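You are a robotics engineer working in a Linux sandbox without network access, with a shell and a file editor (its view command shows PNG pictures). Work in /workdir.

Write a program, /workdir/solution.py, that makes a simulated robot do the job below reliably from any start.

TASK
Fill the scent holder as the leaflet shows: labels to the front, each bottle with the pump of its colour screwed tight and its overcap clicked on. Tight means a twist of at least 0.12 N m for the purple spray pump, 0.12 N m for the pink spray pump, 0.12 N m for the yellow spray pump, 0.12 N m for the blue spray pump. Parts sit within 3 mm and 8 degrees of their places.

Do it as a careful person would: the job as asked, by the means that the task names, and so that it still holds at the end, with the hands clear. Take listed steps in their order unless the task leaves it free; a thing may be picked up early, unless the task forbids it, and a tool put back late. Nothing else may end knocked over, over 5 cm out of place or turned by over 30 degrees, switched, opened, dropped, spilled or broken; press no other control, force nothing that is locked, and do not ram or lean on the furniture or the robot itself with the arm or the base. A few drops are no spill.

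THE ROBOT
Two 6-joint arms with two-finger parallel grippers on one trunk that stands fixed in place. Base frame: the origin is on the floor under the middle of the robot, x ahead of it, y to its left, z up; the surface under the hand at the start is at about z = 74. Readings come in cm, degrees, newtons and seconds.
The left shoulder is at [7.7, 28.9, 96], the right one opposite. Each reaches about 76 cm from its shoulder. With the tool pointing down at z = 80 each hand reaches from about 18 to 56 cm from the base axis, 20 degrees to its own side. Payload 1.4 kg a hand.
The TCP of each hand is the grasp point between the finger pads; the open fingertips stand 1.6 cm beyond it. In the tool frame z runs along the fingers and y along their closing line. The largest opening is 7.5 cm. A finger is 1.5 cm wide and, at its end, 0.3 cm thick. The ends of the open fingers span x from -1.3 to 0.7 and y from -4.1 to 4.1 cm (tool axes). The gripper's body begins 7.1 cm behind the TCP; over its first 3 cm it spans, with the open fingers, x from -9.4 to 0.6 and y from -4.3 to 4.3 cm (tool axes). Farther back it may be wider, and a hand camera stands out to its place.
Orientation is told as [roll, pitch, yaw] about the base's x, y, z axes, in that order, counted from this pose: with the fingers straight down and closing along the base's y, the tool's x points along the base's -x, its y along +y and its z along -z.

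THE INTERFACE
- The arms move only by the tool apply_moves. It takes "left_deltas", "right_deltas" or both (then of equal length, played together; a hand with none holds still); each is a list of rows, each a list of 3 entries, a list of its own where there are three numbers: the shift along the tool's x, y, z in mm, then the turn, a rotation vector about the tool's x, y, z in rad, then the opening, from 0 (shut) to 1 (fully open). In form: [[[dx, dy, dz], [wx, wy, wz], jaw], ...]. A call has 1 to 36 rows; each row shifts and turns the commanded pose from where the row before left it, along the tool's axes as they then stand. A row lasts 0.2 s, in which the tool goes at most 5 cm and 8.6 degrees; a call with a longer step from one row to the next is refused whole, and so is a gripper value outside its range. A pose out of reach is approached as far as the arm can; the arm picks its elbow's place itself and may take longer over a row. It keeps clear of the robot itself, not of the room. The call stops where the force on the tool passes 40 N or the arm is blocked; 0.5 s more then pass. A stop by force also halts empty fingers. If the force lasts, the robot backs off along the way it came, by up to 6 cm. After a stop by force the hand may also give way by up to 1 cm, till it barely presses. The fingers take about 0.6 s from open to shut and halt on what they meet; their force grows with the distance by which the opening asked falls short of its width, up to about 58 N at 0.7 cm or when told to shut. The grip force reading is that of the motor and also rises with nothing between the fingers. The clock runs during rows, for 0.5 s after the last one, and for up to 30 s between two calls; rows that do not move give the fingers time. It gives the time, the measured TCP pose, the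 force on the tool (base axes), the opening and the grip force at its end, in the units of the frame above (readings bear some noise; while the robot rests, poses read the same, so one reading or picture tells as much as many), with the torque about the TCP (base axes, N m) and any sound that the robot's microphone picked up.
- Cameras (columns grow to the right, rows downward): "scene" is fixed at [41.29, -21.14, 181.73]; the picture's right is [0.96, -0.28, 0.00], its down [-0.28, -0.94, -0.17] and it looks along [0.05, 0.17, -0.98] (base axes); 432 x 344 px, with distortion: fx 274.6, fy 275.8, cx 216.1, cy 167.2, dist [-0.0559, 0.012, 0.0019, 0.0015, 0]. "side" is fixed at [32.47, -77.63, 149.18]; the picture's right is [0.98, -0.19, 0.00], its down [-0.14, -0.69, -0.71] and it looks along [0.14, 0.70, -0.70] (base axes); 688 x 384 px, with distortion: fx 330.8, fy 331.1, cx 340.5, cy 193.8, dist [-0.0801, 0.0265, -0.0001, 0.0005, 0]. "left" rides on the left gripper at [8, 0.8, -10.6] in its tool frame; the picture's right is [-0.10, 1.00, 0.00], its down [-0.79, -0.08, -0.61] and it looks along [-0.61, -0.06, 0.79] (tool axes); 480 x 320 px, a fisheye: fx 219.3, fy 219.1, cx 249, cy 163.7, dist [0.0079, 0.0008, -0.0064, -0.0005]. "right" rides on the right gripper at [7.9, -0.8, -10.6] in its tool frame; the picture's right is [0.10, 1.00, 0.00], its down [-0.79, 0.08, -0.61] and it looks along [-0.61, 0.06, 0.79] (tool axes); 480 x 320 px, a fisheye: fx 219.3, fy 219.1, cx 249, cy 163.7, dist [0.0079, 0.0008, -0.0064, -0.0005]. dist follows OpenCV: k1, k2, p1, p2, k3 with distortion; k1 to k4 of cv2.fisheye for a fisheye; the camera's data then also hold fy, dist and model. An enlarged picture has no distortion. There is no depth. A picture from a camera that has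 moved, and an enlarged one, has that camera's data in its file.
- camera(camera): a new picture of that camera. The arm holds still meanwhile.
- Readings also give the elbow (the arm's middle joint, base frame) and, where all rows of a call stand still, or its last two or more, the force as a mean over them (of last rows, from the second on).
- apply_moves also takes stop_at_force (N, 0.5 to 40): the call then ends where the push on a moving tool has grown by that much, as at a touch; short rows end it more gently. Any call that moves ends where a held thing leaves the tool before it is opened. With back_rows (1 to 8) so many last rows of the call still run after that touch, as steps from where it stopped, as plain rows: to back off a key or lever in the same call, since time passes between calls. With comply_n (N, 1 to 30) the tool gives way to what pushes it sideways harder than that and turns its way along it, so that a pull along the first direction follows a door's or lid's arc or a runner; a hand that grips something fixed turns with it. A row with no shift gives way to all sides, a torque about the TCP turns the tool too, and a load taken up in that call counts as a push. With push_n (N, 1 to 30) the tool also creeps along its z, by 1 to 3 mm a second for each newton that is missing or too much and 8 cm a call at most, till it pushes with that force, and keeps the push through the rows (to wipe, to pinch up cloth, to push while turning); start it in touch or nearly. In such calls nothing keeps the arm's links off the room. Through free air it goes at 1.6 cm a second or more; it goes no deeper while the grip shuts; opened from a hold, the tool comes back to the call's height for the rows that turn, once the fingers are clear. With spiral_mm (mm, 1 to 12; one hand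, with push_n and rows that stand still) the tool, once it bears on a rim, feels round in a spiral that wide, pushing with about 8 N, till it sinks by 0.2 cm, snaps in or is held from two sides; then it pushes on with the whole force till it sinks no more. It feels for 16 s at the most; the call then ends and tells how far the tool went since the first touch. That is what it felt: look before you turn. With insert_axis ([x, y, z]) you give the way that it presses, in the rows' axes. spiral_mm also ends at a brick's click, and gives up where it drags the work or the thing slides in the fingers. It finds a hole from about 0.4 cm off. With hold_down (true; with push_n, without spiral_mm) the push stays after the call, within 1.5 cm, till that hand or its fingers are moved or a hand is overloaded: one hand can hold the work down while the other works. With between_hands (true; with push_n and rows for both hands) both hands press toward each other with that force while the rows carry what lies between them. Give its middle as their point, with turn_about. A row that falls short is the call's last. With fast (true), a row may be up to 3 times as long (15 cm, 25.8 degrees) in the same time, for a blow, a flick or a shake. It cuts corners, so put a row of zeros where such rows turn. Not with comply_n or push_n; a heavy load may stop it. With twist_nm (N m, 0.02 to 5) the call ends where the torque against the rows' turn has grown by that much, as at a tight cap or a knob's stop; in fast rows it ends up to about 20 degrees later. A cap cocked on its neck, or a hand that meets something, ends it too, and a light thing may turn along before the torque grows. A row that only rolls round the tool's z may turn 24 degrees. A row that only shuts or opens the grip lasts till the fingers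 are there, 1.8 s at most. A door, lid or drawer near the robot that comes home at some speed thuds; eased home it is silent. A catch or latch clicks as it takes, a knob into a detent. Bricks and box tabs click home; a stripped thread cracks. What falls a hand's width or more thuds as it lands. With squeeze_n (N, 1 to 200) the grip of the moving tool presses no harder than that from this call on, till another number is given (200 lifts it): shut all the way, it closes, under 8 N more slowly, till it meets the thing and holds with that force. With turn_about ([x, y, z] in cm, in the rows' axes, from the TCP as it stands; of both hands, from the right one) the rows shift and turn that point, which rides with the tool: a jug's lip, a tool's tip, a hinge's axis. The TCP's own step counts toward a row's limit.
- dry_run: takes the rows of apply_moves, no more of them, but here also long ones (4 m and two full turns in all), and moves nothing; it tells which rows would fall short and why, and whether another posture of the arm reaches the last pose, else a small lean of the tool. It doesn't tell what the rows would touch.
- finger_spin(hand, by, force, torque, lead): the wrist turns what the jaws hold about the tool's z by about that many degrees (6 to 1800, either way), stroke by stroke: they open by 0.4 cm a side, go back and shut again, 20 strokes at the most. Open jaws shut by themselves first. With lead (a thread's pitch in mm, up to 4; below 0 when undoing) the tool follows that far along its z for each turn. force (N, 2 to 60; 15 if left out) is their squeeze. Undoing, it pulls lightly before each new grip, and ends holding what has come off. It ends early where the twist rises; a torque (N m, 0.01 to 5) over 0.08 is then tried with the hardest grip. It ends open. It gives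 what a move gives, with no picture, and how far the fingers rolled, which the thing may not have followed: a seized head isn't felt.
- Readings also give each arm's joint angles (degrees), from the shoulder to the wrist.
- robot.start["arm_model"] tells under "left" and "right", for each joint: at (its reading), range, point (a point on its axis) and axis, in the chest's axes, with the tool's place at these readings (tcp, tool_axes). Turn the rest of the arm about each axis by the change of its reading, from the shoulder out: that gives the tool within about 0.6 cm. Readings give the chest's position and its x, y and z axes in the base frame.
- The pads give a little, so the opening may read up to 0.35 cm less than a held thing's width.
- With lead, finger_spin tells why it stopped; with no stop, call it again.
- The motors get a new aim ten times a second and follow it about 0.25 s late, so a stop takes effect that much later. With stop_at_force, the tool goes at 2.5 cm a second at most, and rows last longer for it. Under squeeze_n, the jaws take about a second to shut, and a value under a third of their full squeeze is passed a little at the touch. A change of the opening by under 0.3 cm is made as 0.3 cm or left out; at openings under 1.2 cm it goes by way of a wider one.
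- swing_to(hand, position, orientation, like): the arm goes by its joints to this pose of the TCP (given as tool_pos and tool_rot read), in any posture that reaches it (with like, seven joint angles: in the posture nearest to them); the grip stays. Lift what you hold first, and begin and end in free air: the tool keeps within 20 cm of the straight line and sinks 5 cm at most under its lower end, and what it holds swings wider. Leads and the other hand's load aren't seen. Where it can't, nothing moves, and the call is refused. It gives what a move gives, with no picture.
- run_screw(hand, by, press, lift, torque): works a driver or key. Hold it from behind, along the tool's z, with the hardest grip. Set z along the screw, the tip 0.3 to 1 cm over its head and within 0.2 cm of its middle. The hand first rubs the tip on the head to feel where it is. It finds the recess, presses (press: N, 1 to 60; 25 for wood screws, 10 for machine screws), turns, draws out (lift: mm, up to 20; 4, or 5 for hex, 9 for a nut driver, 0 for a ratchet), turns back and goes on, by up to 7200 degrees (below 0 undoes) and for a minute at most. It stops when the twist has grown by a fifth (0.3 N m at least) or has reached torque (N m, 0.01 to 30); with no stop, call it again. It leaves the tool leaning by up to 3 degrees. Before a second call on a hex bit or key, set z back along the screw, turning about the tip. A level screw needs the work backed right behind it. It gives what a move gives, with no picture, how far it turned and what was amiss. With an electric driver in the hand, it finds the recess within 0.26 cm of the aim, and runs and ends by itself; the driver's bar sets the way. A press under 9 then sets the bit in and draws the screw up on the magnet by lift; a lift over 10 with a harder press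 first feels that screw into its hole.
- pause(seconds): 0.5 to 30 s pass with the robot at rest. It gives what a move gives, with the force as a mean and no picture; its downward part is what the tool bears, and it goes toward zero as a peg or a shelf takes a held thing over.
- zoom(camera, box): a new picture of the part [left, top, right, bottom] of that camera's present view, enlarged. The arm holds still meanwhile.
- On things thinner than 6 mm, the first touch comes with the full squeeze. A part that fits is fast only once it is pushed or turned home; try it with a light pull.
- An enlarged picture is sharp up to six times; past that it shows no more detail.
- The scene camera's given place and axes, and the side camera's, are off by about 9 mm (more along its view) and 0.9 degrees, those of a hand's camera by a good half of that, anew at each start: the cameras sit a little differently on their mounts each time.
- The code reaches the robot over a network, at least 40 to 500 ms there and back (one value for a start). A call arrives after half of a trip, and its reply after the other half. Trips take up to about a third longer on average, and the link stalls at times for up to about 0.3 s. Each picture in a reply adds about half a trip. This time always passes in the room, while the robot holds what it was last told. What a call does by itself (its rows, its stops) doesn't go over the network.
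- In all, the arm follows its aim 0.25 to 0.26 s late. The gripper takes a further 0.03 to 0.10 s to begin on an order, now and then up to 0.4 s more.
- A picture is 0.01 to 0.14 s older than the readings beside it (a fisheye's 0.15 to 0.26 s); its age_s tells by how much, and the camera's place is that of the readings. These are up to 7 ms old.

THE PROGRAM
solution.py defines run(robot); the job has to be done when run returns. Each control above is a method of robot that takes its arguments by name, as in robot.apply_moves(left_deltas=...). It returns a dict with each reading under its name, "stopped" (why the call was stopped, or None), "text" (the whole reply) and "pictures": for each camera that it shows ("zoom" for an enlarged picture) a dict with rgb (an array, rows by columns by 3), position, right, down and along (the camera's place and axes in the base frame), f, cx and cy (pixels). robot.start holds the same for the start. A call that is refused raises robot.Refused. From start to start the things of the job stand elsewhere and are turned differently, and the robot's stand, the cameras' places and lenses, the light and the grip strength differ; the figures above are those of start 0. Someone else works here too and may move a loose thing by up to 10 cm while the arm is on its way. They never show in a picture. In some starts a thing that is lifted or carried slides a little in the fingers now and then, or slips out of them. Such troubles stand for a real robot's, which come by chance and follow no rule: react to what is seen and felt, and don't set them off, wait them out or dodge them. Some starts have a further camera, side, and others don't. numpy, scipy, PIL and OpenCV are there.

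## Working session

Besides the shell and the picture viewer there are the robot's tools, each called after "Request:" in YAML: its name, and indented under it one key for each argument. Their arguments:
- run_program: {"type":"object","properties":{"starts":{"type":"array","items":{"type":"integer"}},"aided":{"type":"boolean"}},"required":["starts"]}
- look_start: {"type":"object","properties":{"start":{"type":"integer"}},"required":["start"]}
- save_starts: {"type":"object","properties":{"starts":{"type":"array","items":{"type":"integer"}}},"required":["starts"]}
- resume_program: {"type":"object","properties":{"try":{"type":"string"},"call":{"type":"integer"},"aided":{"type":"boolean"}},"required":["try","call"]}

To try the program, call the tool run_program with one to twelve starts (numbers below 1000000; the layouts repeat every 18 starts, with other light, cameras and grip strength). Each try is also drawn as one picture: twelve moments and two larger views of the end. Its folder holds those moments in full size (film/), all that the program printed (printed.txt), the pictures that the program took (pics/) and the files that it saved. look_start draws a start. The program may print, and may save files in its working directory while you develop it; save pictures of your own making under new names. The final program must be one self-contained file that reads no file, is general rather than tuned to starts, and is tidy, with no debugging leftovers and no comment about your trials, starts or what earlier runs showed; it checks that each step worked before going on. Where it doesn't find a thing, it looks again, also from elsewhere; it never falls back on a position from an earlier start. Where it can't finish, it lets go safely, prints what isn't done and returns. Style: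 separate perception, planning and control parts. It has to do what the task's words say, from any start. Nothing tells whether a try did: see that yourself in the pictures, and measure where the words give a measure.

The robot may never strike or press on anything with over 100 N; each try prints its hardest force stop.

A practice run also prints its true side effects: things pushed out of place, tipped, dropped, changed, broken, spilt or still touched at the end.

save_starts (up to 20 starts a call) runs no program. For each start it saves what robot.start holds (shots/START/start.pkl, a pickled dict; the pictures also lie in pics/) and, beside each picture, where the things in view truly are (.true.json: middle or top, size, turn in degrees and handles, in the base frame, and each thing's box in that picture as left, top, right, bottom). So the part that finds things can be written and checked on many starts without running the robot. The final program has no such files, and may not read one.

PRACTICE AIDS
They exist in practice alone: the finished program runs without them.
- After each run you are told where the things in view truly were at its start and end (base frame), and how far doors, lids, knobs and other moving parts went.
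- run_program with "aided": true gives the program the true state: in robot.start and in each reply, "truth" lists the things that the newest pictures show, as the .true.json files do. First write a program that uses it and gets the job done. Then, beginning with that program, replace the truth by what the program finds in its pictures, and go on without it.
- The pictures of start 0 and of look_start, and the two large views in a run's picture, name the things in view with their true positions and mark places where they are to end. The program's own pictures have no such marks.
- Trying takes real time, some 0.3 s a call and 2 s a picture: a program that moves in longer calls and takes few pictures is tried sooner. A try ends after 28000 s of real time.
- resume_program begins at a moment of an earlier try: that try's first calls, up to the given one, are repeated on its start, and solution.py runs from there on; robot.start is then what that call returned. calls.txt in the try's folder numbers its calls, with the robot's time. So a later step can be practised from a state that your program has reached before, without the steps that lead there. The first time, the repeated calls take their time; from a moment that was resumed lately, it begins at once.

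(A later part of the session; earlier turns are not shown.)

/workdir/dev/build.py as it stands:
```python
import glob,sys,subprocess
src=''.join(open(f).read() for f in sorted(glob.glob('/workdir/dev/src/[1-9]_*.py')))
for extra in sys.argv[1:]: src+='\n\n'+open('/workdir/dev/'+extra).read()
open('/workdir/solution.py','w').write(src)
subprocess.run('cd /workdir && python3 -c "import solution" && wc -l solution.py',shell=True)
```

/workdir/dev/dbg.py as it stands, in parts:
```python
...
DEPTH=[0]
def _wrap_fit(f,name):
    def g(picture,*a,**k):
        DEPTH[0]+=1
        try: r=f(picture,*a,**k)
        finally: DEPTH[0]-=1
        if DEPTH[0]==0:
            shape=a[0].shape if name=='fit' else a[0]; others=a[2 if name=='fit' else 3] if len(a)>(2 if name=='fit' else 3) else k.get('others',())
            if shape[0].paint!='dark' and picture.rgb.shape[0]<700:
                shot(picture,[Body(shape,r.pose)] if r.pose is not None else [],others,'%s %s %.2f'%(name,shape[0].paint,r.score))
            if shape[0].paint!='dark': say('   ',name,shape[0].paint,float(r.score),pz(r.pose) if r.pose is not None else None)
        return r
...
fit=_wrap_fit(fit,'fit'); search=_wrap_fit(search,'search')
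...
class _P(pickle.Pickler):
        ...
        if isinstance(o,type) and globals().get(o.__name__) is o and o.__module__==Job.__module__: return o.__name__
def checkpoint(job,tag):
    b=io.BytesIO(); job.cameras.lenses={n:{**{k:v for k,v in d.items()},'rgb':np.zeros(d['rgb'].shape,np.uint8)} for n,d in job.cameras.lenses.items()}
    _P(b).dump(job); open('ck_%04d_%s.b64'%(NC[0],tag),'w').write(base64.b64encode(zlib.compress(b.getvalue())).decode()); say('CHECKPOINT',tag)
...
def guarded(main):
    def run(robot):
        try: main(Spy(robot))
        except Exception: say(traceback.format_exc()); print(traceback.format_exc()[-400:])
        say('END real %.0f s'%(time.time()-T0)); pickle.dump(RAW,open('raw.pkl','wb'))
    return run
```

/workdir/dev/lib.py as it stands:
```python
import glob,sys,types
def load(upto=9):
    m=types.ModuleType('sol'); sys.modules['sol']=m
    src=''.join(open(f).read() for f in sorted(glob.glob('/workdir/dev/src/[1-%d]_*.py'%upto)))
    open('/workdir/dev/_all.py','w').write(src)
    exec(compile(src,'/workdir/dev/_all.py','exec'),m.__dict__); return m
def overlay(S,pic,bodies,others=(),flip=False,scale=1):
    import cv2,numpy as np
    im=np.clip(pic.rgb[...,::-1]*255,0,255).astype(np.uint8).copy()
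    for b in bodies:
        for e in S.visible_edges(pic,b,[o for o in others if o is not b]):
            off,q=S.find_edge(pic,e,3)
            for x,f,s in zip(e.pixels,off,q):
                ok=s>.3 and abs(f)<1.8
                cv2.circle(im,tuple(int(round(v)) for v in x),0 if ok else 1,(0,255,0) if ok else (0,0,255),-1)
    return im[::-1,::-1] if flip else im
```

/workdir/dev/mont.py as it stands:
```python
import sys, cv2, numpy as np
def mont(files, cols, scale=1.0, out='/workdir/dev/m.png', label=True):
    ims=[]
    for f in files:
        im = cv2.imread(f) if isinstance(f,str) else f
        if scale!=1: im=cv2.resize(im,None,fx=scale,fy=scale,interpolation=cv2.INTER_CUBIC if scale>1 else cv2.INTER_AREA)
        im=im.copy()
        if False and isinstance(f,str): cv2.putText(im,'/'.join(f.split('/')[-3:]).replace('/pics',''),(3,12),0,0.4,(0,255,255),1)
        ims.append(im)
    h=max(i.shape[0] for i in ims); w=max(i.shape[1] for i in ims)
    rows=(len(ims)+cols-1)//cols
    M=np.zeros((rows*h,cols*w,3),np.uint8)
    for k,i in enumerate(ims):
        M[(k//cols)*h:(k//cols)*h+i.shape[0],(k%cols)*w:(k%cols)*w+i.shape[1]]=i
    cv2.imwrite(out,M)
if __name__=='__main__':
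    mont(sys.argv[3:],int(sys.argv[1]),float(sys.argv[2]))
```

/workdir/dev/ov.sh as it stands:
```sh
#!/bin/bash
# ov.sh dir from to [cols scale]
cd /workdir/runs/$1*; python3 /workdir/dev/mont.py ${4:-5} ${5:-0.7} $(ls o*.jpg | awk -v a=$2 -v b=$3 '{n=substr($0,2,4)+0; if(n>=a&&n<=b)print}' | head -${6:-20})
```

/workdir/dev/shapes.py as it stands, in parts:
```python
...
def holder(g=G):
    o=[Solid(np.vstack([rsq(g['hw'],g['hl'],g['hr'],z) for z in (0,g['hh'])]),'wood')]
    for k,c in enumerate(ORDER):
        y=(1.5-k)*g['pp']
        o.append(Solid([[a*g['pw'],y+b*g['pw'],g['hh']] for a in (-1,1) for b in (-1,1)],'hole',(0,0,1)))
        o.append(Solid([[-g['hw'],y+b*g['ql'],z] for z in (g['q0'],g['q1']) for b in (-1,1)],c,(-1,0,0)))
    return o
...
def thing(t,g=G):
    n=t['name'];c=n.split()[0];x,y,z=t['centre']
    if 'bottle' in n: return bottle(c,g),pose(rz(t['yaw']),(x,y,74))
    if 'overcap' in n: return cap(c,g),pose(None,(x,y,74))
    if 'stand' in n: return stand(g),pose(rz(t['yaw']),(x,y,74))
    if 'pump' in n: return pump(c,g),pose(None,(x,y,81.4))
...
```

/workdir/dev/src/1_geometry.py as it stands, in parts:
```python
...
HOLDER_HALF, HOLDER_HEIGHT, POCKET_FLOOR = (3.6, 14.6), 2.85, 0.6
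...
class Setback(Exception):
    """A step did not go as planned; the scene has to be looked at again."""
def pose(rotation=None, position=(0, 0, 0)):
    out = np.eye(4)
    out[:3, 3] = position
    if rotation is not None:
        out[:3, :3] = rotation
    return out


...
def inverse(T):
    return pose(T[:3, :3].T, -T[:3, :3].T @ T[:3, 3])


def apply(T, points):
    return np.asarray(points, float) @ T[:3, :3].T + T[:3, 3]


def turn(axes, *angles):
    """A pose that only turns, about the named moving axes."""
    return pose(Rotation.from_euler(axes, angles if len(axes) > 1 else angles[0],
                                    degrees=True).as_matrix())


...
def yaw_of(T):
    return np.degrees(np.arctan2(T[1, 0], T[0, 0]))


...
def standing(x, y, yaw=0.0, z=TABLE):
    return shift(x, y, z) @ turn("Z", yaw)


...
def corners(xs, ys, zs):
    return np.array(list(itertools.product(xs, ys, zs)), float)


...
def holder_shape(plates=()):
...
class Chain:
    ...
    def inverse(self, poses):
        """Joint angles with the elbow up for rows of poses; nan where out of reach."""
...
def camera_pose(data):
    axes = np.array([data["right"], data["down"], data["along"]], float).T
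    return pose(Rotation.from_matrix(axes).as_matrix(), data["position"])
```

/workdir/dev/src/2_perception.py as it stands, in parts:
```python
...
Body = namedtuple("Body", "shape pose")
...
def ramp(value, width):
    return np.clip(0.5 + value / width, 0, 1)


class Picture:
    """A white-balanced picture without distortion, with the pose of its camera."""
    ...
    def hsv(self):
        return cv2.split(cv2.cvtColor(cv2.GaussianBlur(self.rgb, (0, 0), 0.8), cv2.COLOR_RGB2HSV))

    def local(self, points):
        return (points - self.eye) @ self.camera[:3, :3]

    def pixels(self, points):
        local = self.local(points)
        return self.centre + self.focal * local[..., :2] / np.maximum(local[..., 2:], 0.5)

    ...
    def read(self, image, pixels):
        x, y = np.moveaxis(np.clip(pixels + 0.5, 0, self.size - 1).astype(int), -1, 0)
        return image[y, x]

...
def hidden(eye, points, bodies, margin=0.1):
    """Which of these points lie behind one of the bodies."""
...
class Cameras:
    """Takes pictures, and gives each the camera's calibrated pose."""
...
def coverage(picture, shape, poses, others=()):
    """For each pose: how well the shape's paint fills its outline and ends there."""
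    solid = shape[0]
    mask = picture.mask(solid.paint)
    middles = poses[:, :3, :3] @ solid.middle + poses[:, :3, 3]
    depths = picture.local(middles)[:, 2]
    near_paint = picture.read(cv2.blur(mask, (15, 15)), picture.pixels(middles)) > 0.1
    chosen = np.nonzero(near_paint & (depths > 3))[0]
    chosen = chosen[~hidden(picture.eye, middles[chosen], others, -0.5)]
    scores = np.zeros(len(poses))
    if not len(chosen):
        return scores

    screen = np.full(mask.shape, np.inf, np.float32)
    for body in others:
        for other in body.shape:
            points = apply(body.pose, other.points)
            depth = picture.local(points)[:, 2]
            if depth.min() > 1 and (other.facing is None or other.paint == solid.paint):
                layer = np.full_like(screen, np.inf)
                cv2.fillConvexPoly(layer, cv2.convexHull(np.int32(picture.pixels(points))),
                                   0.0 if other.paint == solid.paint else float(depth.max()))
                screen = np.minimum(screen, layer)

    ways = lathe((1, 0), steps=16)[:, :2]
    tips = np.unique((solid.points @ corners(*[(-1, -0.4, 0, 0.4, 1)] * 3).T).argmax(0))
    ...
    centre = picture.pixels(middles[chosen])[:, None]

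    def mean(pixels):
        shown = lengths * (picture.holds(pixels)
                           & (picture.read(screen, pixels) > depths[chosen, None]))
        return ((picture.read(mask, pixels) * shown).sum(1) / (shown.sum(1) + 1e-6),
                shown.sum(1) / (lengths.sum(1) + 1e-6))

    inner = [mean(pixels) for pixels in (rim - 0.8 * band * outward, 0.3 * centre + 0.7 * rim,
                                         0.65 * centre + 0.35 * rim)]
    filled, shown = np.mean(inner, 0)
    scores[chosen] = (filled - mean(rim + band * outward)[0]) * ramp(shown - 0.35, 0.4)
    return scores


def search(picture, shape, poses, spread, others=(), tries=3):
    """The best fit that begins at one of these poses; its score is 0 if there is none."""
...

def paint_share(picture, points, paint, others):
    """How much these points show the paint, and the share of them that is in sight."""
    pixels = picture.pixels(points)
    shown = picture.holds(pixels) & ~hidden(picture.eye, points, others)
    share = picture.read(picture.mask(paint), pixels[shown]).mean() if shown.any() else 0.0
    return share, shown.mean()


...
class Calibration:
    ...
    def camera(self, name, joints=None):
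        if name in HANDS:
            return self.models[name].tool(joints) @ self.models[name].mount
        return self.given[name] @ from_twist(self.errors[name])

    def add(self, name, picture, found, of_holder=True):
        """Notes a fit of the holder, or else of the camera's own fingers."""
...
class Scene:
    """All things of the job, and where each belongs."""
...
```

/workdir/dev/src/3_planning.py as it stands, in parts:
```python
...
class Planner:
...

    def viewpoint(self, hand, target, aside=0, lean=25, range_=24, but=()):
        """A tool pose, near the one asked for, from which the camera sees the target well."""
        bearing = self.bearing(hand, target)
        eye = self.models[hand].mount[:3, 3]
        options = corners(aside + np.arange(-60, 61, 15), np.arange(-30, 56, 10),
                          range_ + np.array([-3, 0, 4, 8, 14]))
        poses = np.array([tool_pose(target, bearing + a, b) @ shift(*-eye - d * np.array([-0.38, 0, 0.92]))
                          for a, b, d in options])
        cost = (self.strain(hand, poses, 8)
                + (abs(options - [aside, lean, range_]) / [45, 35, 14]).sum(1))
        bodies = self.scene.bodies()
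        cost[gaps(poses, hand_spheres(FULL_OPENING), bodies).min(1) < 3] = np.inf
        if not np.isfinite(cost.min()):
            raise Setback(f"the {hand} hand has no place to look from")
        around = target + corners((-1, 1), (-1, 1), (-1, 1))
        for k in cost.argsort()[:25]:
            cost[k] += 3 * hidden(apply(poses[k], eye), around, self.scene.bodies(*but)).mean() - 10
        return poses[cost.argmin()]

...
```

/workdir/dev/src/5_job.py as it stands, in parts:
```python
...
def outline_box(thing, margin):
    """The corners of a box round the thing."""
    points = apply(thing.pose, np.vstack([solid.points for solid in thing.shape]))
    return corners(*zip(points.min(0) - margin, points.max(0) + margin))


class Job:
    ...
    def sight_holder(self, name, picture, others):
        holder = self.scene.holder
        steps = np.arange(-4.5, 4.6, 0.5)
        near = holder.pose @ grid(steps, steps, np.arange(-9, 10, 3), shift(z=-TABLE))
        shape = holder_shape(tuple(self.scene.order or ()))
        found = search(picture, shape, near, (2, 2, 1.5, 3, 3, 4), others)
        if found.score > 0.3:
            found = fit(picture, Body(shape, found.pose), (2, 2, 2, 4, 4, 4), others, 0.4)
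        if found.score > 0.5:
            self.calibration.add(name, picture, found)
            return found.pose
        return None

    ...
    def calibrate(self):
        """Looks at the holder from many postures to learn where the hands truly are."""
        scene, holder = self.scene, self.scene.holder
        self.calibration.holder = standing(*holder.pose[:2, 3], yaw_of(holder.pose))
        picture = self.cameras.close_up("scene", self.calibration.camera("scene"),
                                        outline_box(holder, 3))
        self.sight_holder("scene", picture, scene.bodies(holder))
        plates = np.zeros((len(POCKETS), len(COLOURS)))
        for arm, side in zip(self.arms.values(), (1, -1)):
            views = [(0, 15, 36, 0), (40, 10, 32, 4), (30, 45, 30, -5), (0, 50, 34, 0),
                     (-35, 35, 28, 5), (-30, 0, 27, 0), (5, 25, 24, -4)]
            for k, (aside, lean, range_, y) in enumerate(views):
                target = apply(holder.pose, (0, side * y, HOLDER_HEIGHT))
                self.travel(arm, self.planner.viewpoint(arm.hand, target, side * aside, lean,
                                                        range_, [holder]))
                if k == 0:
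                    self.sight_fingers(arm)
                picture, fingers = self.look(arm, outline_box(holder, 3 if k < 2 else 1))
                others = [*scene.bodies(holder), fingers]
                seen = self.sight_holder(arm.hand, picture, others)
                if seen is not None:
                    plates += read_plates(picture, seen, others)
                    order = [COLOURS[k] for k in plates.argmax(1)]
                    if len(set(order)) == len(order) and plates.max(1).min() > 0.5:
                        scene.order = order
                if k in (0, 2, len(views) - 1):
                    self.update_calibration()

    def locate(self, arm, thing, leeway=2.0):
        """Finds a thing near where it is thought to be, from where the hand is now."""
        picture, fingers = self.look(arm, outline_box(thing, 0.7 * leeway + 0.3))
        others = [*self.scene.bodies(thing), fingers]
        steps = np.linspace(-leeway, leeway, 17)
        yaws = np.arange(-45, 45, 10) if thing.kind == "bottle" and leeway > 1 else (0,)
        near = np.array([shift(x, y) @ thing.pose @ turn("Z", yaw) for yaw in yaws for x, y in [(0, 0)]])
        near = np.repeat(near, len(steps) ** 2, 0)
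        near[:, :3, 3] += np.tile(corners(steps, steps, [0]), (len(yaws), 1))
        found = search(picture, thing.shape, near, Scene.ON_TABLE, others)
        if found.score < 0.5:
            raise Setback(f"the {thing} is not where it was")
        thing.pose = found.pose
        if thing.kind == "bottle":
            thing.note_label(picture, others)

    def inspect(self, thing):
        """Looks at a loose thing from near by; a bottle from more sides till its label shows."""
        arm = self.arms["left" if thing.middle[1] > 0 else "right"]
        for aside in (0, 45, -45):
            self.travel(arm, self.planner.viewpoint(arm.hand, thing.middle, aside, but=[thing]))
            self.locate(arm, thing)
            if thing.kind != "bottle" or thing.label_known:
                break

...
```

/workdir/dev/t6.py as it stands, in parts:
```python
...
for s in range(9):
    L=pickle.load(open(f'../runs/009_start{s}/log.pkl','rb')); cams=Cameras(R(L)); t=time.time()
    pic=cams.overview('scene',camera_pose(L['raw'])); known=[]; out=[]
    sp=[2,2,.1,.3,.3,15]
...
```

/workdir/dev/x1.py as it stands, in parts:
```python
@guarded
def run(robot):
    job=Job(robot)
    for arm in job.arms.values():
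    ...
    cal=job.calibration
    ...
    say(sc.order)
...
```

View /workdir/dev/m.png

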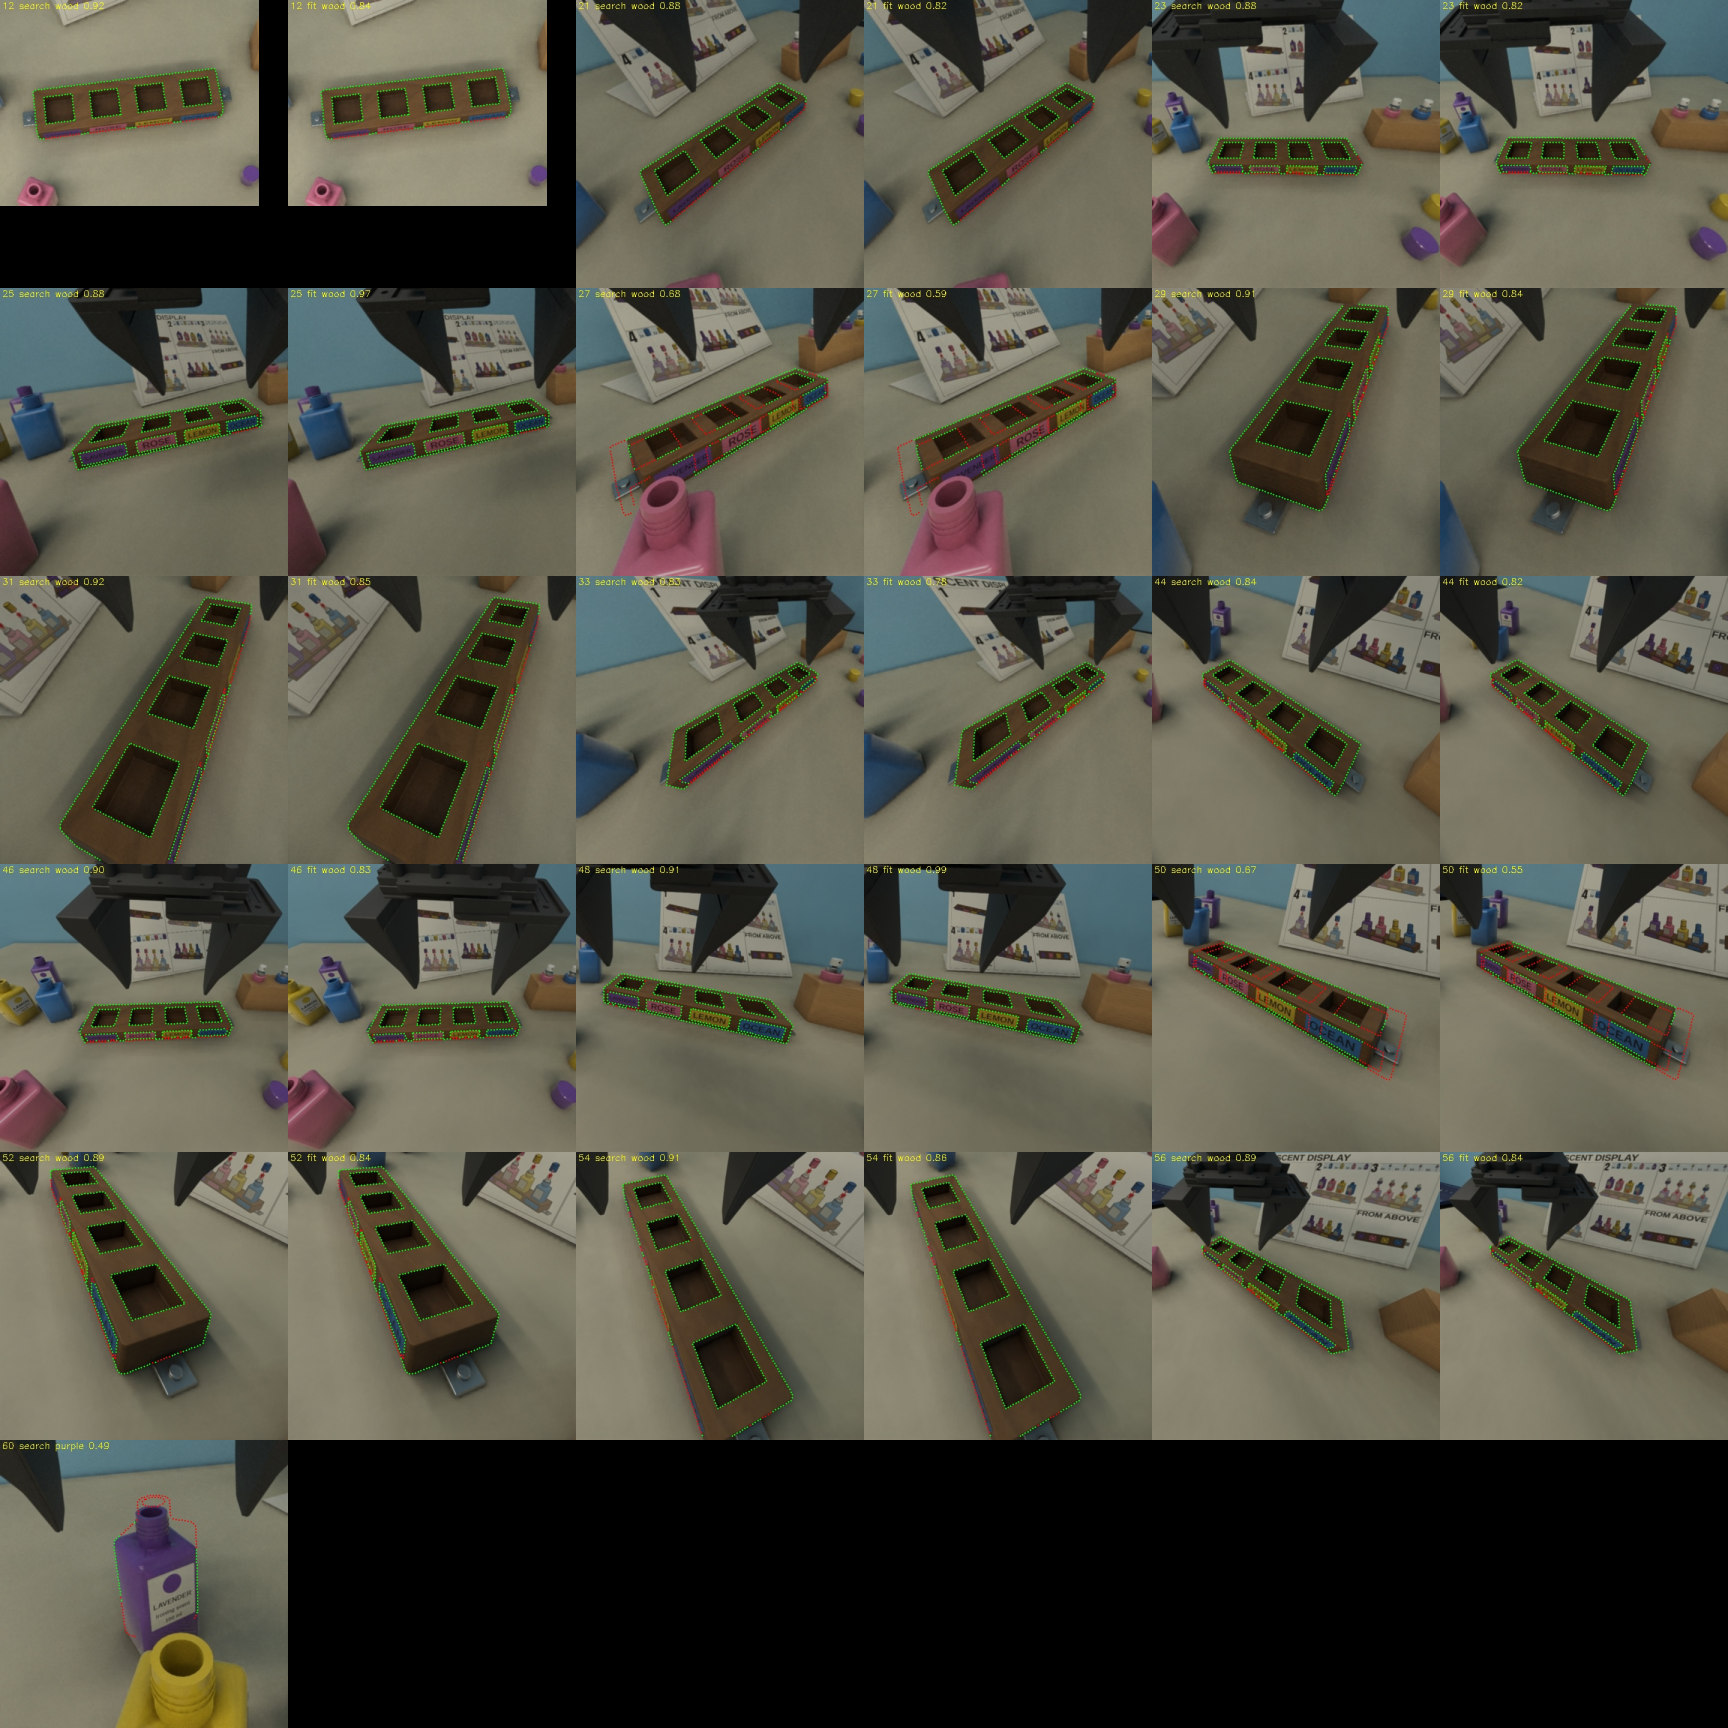

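```bash
cd /workdir/dev; python3 - <<'E'
s=open('src/2_perception.py').read()
s=s.replace('''    mask = picture.mask(solid.paint)
    middles = poses[:, :3, :3] @ solid.middle + poses[:, :3, 3]
    depths = picture.local(middles)[:, 2]
    near_paint = picture.read(cv2.blur(mask, (15, 15)), picture.pixels(middles)) > 0.1
    chosen = np.nonzero(near_paint & (depths > 3))[0]
    chosen = chosen[~hidden(picture.eye, middles[chosen], others, -0.5)]
    scores = np.zeros(len(poses))
    if not len(chosen):
        return scores
''','''    middles = poses[:, :3, :3] @ solid.middle + poses[:, :3, 3]
    depths = picture.local(middles)[:, 2]
    scores = np.zeros(len(poses))
    if not (depths > 3).any():
        return scores
    marks = min(3.4, 0.75 * solid.radius) * picture.focal / np.median(depths[depths > 3])
    mask = picture.mask(solid.paint)
    unmarked = cv2.morphologyEx(mask, cv2.MORPH_CLOSE, np.ones([int(min(marks, 240)) | 1] * 2))
    near_paint = picture.read(cv2.blur(unmarked, (15, 15)), picture.pixels(middles)) > 0.1
    chosen = np.nonzero(near_paint & (depths > 3))[0]
    chosen = chosen[~hidden(picture.eye, middles[chosen], others, -0.5)]
    if not len(chosen):
        return scores
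''')
s=s.replace('''    def mean(pixels):
        shown''','''    def mean(image, pixels):
        shown''').replace("((picture.read(mask, pixels) * shown)","((picture.read(image, pixels) * shown)")
s=s.replace('''    inner = [mean(pixels) for pixels in (rim - 0.8 * band * outward, 0.3 * centre + 0.7 * rim,
                                         0.65 * centre + 0.35 * rim)]
    filled, shown = np.mean(inner, 0)
    scores[chosen] = (filled - mean(rim + band * outward)[0]) * ramp(shown - 0.35, 0.4)''','''    rings = (rim - 0.5 * band * outward, rim - band * outward, (centre + rim) / 2)
    filled, shown = np.mean([mean(unmarked, ring) for ring in rings], 0)
    spilled = np.mean([mean(mask, rim + part * band * outward)[0] for part in (0.5, 1)], 0)
    scores[chosen] = (filled - spilled) * ramp(shown - 0.35, 0.4)''')
s=s.replace('''def paint_share(''','''def around(T, leeway, yaws=(0,)):
    """Poses near T at the same height, also turned about its own axis."""
    steps = np.linspace(-leeway, leeway, 19)
    poses = np.repeat([T @ turn("Z", yaw) for yaw in yaws], len(steps) ** 2, 0)
    poses[:, :3, 3] += np.tile(corners(steps, steps, [0]), (len(yaws), 1))
    return poses


def paint_share(''')
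open('src/2_perception.py','w').write(s)
s=open('src/5_job.py').read()
a=s.index("        steps = np.arange(-4.5");b=s.index("        shape = holder_shape(tuple")
s=s[:a]+"        near = around(holder.pose, 4.5, range(-9, 10, 3))\n"+s[b:]
a=s.index("        steps = np.linspace(-leeway");b=s.index("        if found.score < 0.5:\n            raise Setback(f\"the {thing} is not where")
s=s[:a]+'''        yaws = range(-45, 45, 9) if thing.kind == "bottle" and leeway > 1 else (0,)
        found = search(picture, thing.shape, around(thing.pose, leeway, yaws), Scene.ON_TABLE, others)
'''+s[b:]
s=s.replace("        if found.score > 0.5:\n            self.calibration.add(name","        if found.score > 0.65:\n            self.calibration.add(name")
s=s.replace("self.planner.viewpoint(arm.hand, thing.middle, aside, but=[thing])","self.planner.viewpoint(arm.hand, outline_box(thing, -0.7), aside,\n                                                    but=[thing])")
s=s.replace("target = apply(holder.pose, (0, side * y, HOLDER_HEIGHT))","target = apply(holder.pose, corners((-3, 3), side * y + np.arange(-8, 9, 4), [2]))")
open('src/5_job.py','w').write(s)
s=open('src/3_planning.py').read()
s=s.replace("def viewpoint(self, hand, target, aside","def viewpoint(self, hand, points, aside").replace('''sees the target well."""
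''','''sees these points well."""
        target = points.mean(0)
''').replace('''        around = target + corners((-1, 1), (-1, 1), (-1, 1))
''','').replace("3 * hidden(apply(poses[k], eye), around,","4 * hidden(apply(poses[k], eye), points,").replace("[:25]","[:40]")
open('src/3_planning.py','w').write(s)
E
sed -i "s/pic=cams.overview('scene',camera_pose(L\['raw'\]))/pic=cams.overview('scene')/; s/cams=Cameras(R(L))/cams=Cameras(R(L),Calibration(L['start']))/" t6.py; python3 - < t6.py | sed 's/([0-9.]*s)//g'; python3 build.py dbg.py x1.py
```

```text
0 hold 1.00 leaf 0.69 stand 0.99 b 0.80 p 0.73 c 0.79 b 0.87 p 0.84 c 0.87 b 0.90 p 0.77 c 0.76 b 0.65 p 0.61 c 0.71
1 hold 0.85 leaf 0.73 stand 0.92 b 0.62 p 0.69 c 0.86 b 0.66 p 0.25 c 0.81 b 0.88 p 0.74 c 0.88 b 0.39 p 0.31 c 0.64
2 hold 0.92 leaf 0.76 stand 0.93 b 0.71 p 0.70 c 0.86 b 0.88 p 0.73 c 0.91 b 0.85 p 0.76 c 0.82 b 0.60 p 0.63 c 0.66
3 hold 0.88 leaf 0.75 stand 1.00 b 0.80 p 0.71 c 0.78 b 0.62 p 0.69 c 0.74 b 0.83 p 0.62 c 0.92 b 0.52 p 0.60 c 0.72
4 hold 0.96 leaf 0.72 stand 0.95 b 0.67 p 0.68 c 0.75 b 0.64 p 0.75 c 0.75 b 0.91 p 0.70 c 0.78 b 0.58 p 0.59 c 0.78
5 hold 0.99 leaf 0.74 stand 0.99 b 0.44 p 0.72 c 0.81 b 0.75 p 0.75 c 0.94 b 0.64 p 0.66 c 0.68 b 0.52 p 0.60 c 0.70
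6 hold 0.96 leaf 0.67 stand 0.94 b 0.74 p 0.67 c 0.85 b 0.87 p 0.76 c 0.96 b 0.94 p 0.68 c 0.89 b 0.84 p 0.60 c 0.68
7 hold 0.89 leaf 0.77 stand 0.94 b 0.57 p 0.69 c 0.87 b 0.77 p 0.74 c 0.93 b 0.85 p 0.79 c 0.94 b 0.72 p 0.61 c 0.86
8 hold 0.85 leaf 0.70 stand 0.99 b 0.67 p 0.74 c 0.85 b 0.76 p 0.81 c 0.89 b 0.66 p 0.79 c 0.82 b 0.66 p 0.69 c 0.64
1553 solution.py
```

Request:
run_program:
  starts: [7]

```text
start 7: the program ran to its end; ended at 109 s after 60 calls; force stops 0; side effects: none; picture: runs/011_start7/film.png
truly, at the start (base frame, cm): purple scent bottle middle [62.0, 29.2, 78.9], turned -67.0 degrees; pink scent bottle middle [33.8, 14.1, 78.9], turned 148.0 degrees; yellow scent bottle middle [51.4, 29.1, 78.9], turned -20.0 degrees; blue scent bottle middle [51.7, 21.2, 78.9], turned 110.0 degrees; purple spray pump middle [52.8, -36.0, 80.0], turned -97.0 degrees; purple overcap middle [33.9, -17.8, 75.5], turned -65.0 degrees; pink spray pump middle [54.1, -24.9, 80.0], turned -97.0 degrees; pink overcap middle [38.9, -35.9, 75.5], turned -63.0 degrees; yellow spray pump middle [52.1, -41.6, 80.0], turned -97.0 degrees; yellow overcap middle [38.3, -23.9, 75.5], turned -83.0 degrees; blue spray pump middle [53.4, -30.5, 80.0], turned -97.0 degrees; blue overcap middle [43.4, -41.7, 75.5], turned -103.0 degrees; pump stand middle [53.1, -33.3, 77.7], turned -97.0 degrees
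truly, at the end (base frame, cm): purple scent bottle middle [62.0, 29.2, 78.9], turned -67.0 degrees; pink scent bottle middle [33.8, 14.1, 78.9], turned 148.0 degrees; yellow scent bottle middle [51.4, 29.1, 78.9], turned -20.0 degrees; blue scent bottle middle [51.7, 21.2, 78.9], turned 110.0 degrees; purple spray pump middle [52.8, -36.0, 80.0], turned -97.0 degrees; purple overcap middle [33.9, -17.8, 75.5], turned -65.0 degrees; pink spray pump middle [54.1, -24.9, 80.0], turned -97.0 degrees; pink overcap middle [38.9, -35.9, 75.5], turned -63.0 degrees; yellow spray pump middle [52.1, -41.6, 80.0], turned -97.0 degrees; yellow overcap middle [38.3, -23.9, 75.5], turned -83.0 degrees; blue spray pump middle [53.4, -30.5, 80.0], turned -97.0 degrees; blue overcap middle [43.4, -41.7, 75.5], turned -103.0 degrees; pump stand middle [53.1, -33.3, 77.7], turned -97.0 degrees; leaflet middle [79.2, -9.4, 87.3], turned -73.0 degrees
                                                                                                                                  ~^^^^^^^^^^^^^
  File "solution.py", line 1418, in inspect
    self.locate(arm, thing)
    ~~~~~~~~~~~^^^^^^^^^^^^
  File "solution.py", line 1407, in locate
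    raise Setback(f"the {thing} is not where it was")
<run_path>.Setback: the purple bottle is not where it was
```

```bash
cd /workdir/runs/011_start7; cut -c1-170 log.txt | grep -E 'True|left \[|right \[|search purple|holder xyz|purple bottle' ; ls pics | tail -3;  ../../dev/ov.sh 011_start7 60 100 6 1 36
```

```text
[11 2s]     search purple 0.77 xyz [61.67 28.46 74.  ] yaw 22.0 lean 0.0
[11 2s]     search purple 0.70 xyz [ 52.66 -36.77  81.4 ] yaw 83.8 lean 0.0
[11 2s]     search purple 0.88 xyz [ 33.74 -18.49  74.  ] yaw -0.5 lean 0.0
[56 91s] left [-0.22 -0.34  0.55 -2.04 -0.   -1.33  0.83  0.09  0.33] [-0.16 -0.43 -0.05 -0.29 -0.27  0.33] [-0.25  0.28 -0.07]
[56 91s] right [-0.58 -0.16  0.44 -0.81 -0.08 -2.8   0.89  0.55  0.02] [ 0.09  0.4  -0.03 -0.53  0.17 -0.15] [ 0.51 -0.28  0.23]
[56 91s] scene True [-0.    0.01  0.02] [0.13 0.66 0.01] 0.43
[56 91s] left True [ 0.03 -0.02 -0.02] [ 0.16 -0.44  0.15] 0.72
[56 91s] left True [ 0.06  0.07 -0.01] [ 0.13 -0.71  0.19] 1.17
[56 91s] left True [-0.02  0.07 -0.08] [ 0.05 -0.65  0.01] 2.00
[56 91s] left True [-0.06 -0.14  0.03] [-0.03 -0.36 -0.2 ] 2.12
[56 91s] left True [-0.02 -0.08  0.02] [ 0.1  -0.04 -0.06] 1.74
[56 91s] left True [ 0.09  0.06 -0.02] [-0.01 -0.22  0.13] 1.60
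[56 91s] left True [0.05 0.05 0.03] [-0.06 -0.69  0.2 ] 1.36
[56 91s] right True [ 0.04 -0.07 -0.06] [ 0.07 -0.26 -0.04] 1.06
[56 91s] right True [ 0.06  0.09 -0.01] [-0.05 -0.5   0.19] 1.37
[56 91s] right True [ 0.04 -0.05 -0.07] [-0.01 -0.35 -0.1 ] 1.18
[56 91s] right True [-0.    0.11 -0.01] [-0.04 -0.35  0.24] 1.77
[56 91s] right True [0.01 0.07 0.01] [-0.08 -0.33  0.02] 1.62
[56 91s] right True [ 0.05 -0.05  0.01] [ 0.09 -0.24 -0.16] 1.54
[56 91s] right True [ 0.01 -0.07 -0.03] [ 0.01 -0.4  -0.07] 1.04
[56 91s] holder xyz [48.58 -1.2  74.  ] yaw -0.2 lean 0.0
[56 91s] purple bottle xyz [62.68 28.95 74.  ] yaw 22.0 lean 0.0
[56 91s] inspect purple bottle
[60 109s]     search purple 0.45 xyz [63.26 28.74 73.99] yaw 52.7 lean 0.0
<run_path>.Setback: the purple bottle is not where it was
068_zoom.png
074_zoom.json
074_zoom.png
```

View /workdir/dev/m.png

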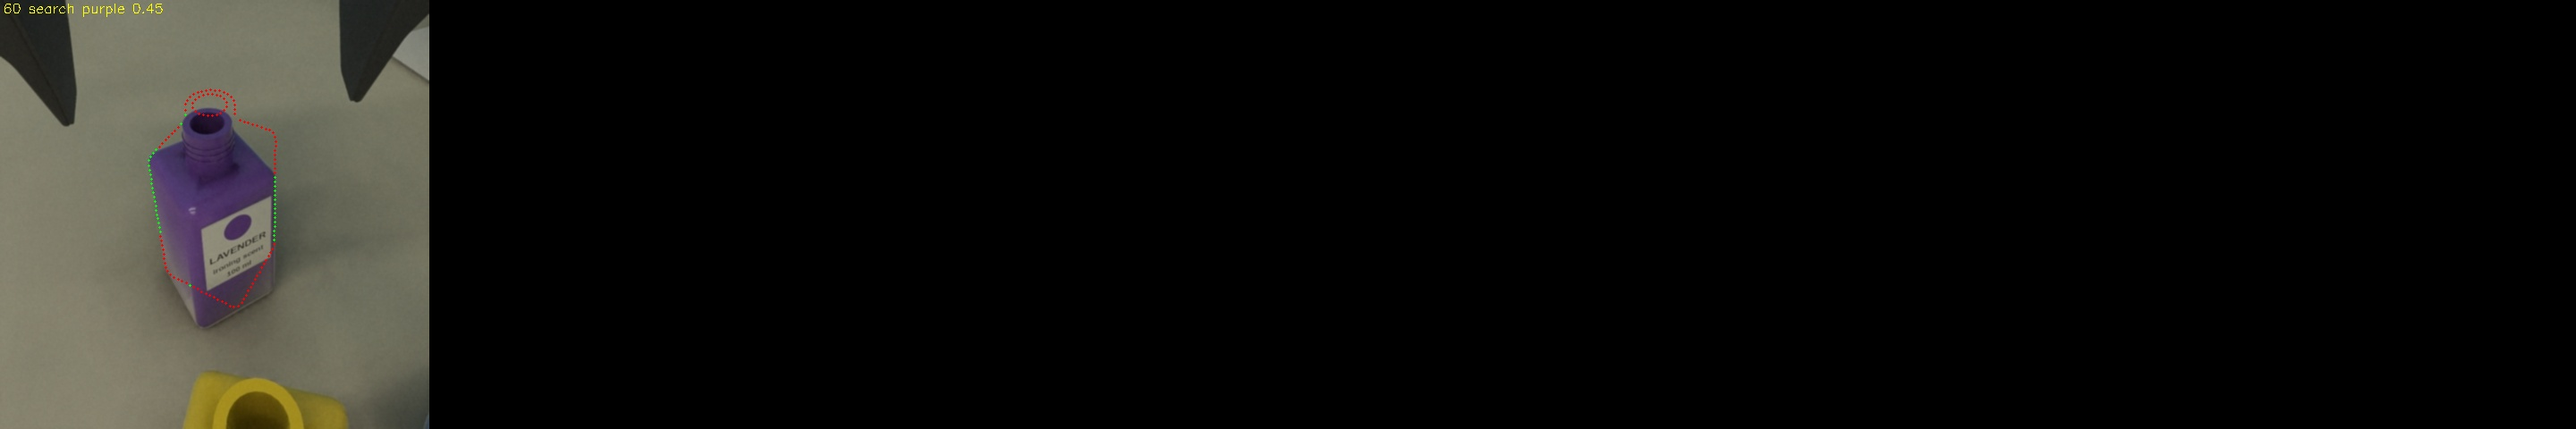

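```bash
cd /workdir/dev; df -h /workdir | tail -1; sed -i 's/    rows=(len(ims)+cols-1)\/\/cols/    cols=min(cols,len(ims)); rows=(len(ims)+cols-1)\/\/cols/' mont.py
python3 - <<'E'
s=open('dbg.py').read()
s=s.replace('''def checkpoint(job,tag):''','''CASES=[]; NZ=[0]
_zoom=Cameras.zoom
def _z(self,name,low,high):
    p=_zoom(self,name,low,high); p.src=(NZ[0],name,self.gains[name]); NZ[0]+=1; return p
Cameras.zoom=_z
def _key(b): return b
def keep_case(name,picture,a,k,r):
    if hasattr(picture,'src'):
        b=io.BytesIO(); _P(b).dump(dict(n=NC[0],name=name,src=picture.src,focal=picture.focal,centre=picture.centre,camera=picture.camera,joints=picture.joints,a=a,k=k,r=r)); CASES.append(zlib.compress(b.getvalue()))
def checkpoint(job,tag):''')
s=s.replace("        if DEPTH[0]==0:\n","        if DEPTH[0]==0:\n            keep_case(name,picture,a,k,r)\n")
s=s.replace("pickle.dump(RAW,open('raw.pkl','wb'))","pickle.dump(RAW,open('raw.pkl','wb')); pickle.dump((NZ[0],CASES),open('cases.pkl','wb'))")
open('dbg.py','w').write(s)
open('lib.py','a').write('''
def unpickle(S,data):
    import pickle,io,zlib
    class U(pickle.Unpickler):
        def persistent_load(s,p): return None if p=='robot' else getattr(S,p)
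    return U(io.BytesIO(zlib.decompress(data))).load()
def cases(S,run):
    import pickle,cv2
    d=glob.glob('/workdir/runs/'+run+'*')[0]; nz,C=pickle.load(open(d+'/cases.pkl','rb'))
    Z=sorted(glob.glob(d+'/pics/*_zoom.png'),key=lambda f:int(f.split('/')[-1].split('_')[0]))[-nz:]
    for c in C:
        c=unpickle(S,c); c['pic']=lambda c=c:S.Picture(cv2.imread(Z[c['src'][0]])[...,::-1]*c['src'][2],c['focal'],c['centre'],c['camera'],c['joints'])
        c['shape']=c['a'][0].shape if c['name']=='fit' else c['a'][0]; yield c
''')
E
cat > t8.py <<'E'
from lib import *; S=load(); globals().update({k:v for k,v in S.__dict__.items() if not k.startswith('__')})
import base64,json
from mont import mont
job=unpickle(S,base64.b64decode(open('../runs/011_start7/ck_0056_cal.b64').read()))
d=json.load(open('../runs/011_start7/pics/074_zoom.json')); d=d.get('camera',d)
m=job.calibration.models['left']; q=m.chain.inverse(camera_pose(d)@inverse(m.given_mount))[0]
pic=Picture(cv2.imread('../runs/011_start7/pics/074_zoom.png')[...,::-1]*job.cameras.gains['left'],d['f'],(d['cx'],d['cy']),job.calibration.camera('left',q),q)
b=job.scene.bottles['purple'];P=around(b.pose,2,range(-45,45,9));sc=coverage(pic,b.shape,P)
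for k in sc.argsort()[::-1][:60:6]: print(P[k][:2,3].round(2),round(yaw_of(P[k])),sc[k].round(2))
f=fit(pic,Body(b.shape,standing(62.3,29,23)),Scene.ON_TABLE); print(f.pose[:3,3],yaw_of(f.pose),f.score,coverage(pic,b.shape,f.pose[None]))
g=lambda m:cv2.cvtColor(np.uint8(np.clip(m,0,1)*255),cv2.COLOR_GRAY2BGR)[::-1,::-1]
mont([overlay(S,pic,[Body(b.shape,f.pose)],flip=1),g(pic.mask('purple')),g(pic.hsv[1]*2)],3)
E
python3 - < t8.py
```

```text
/dev/vda        252G  1.8G   80G   3% /
[63.35 28.95] 22 0.8
[62.68 29.17] 22 0.77
[63.57 28.73] 31 0.76
[63.35 28.95] 49 0.75
[63.57 28.51] 58 0.74
[63.13 28.95] 49 0.74
[62.68 28.73] 22 0.73
[62.68 28.73] 31 0.73
[63.35 28.73] 49 0.72
[62.24 29.17] 22 0.71
[62.16486273 29.00928987 73.95766588] 17.59001587204091 0.48153464747844515 [0.73020333]
```

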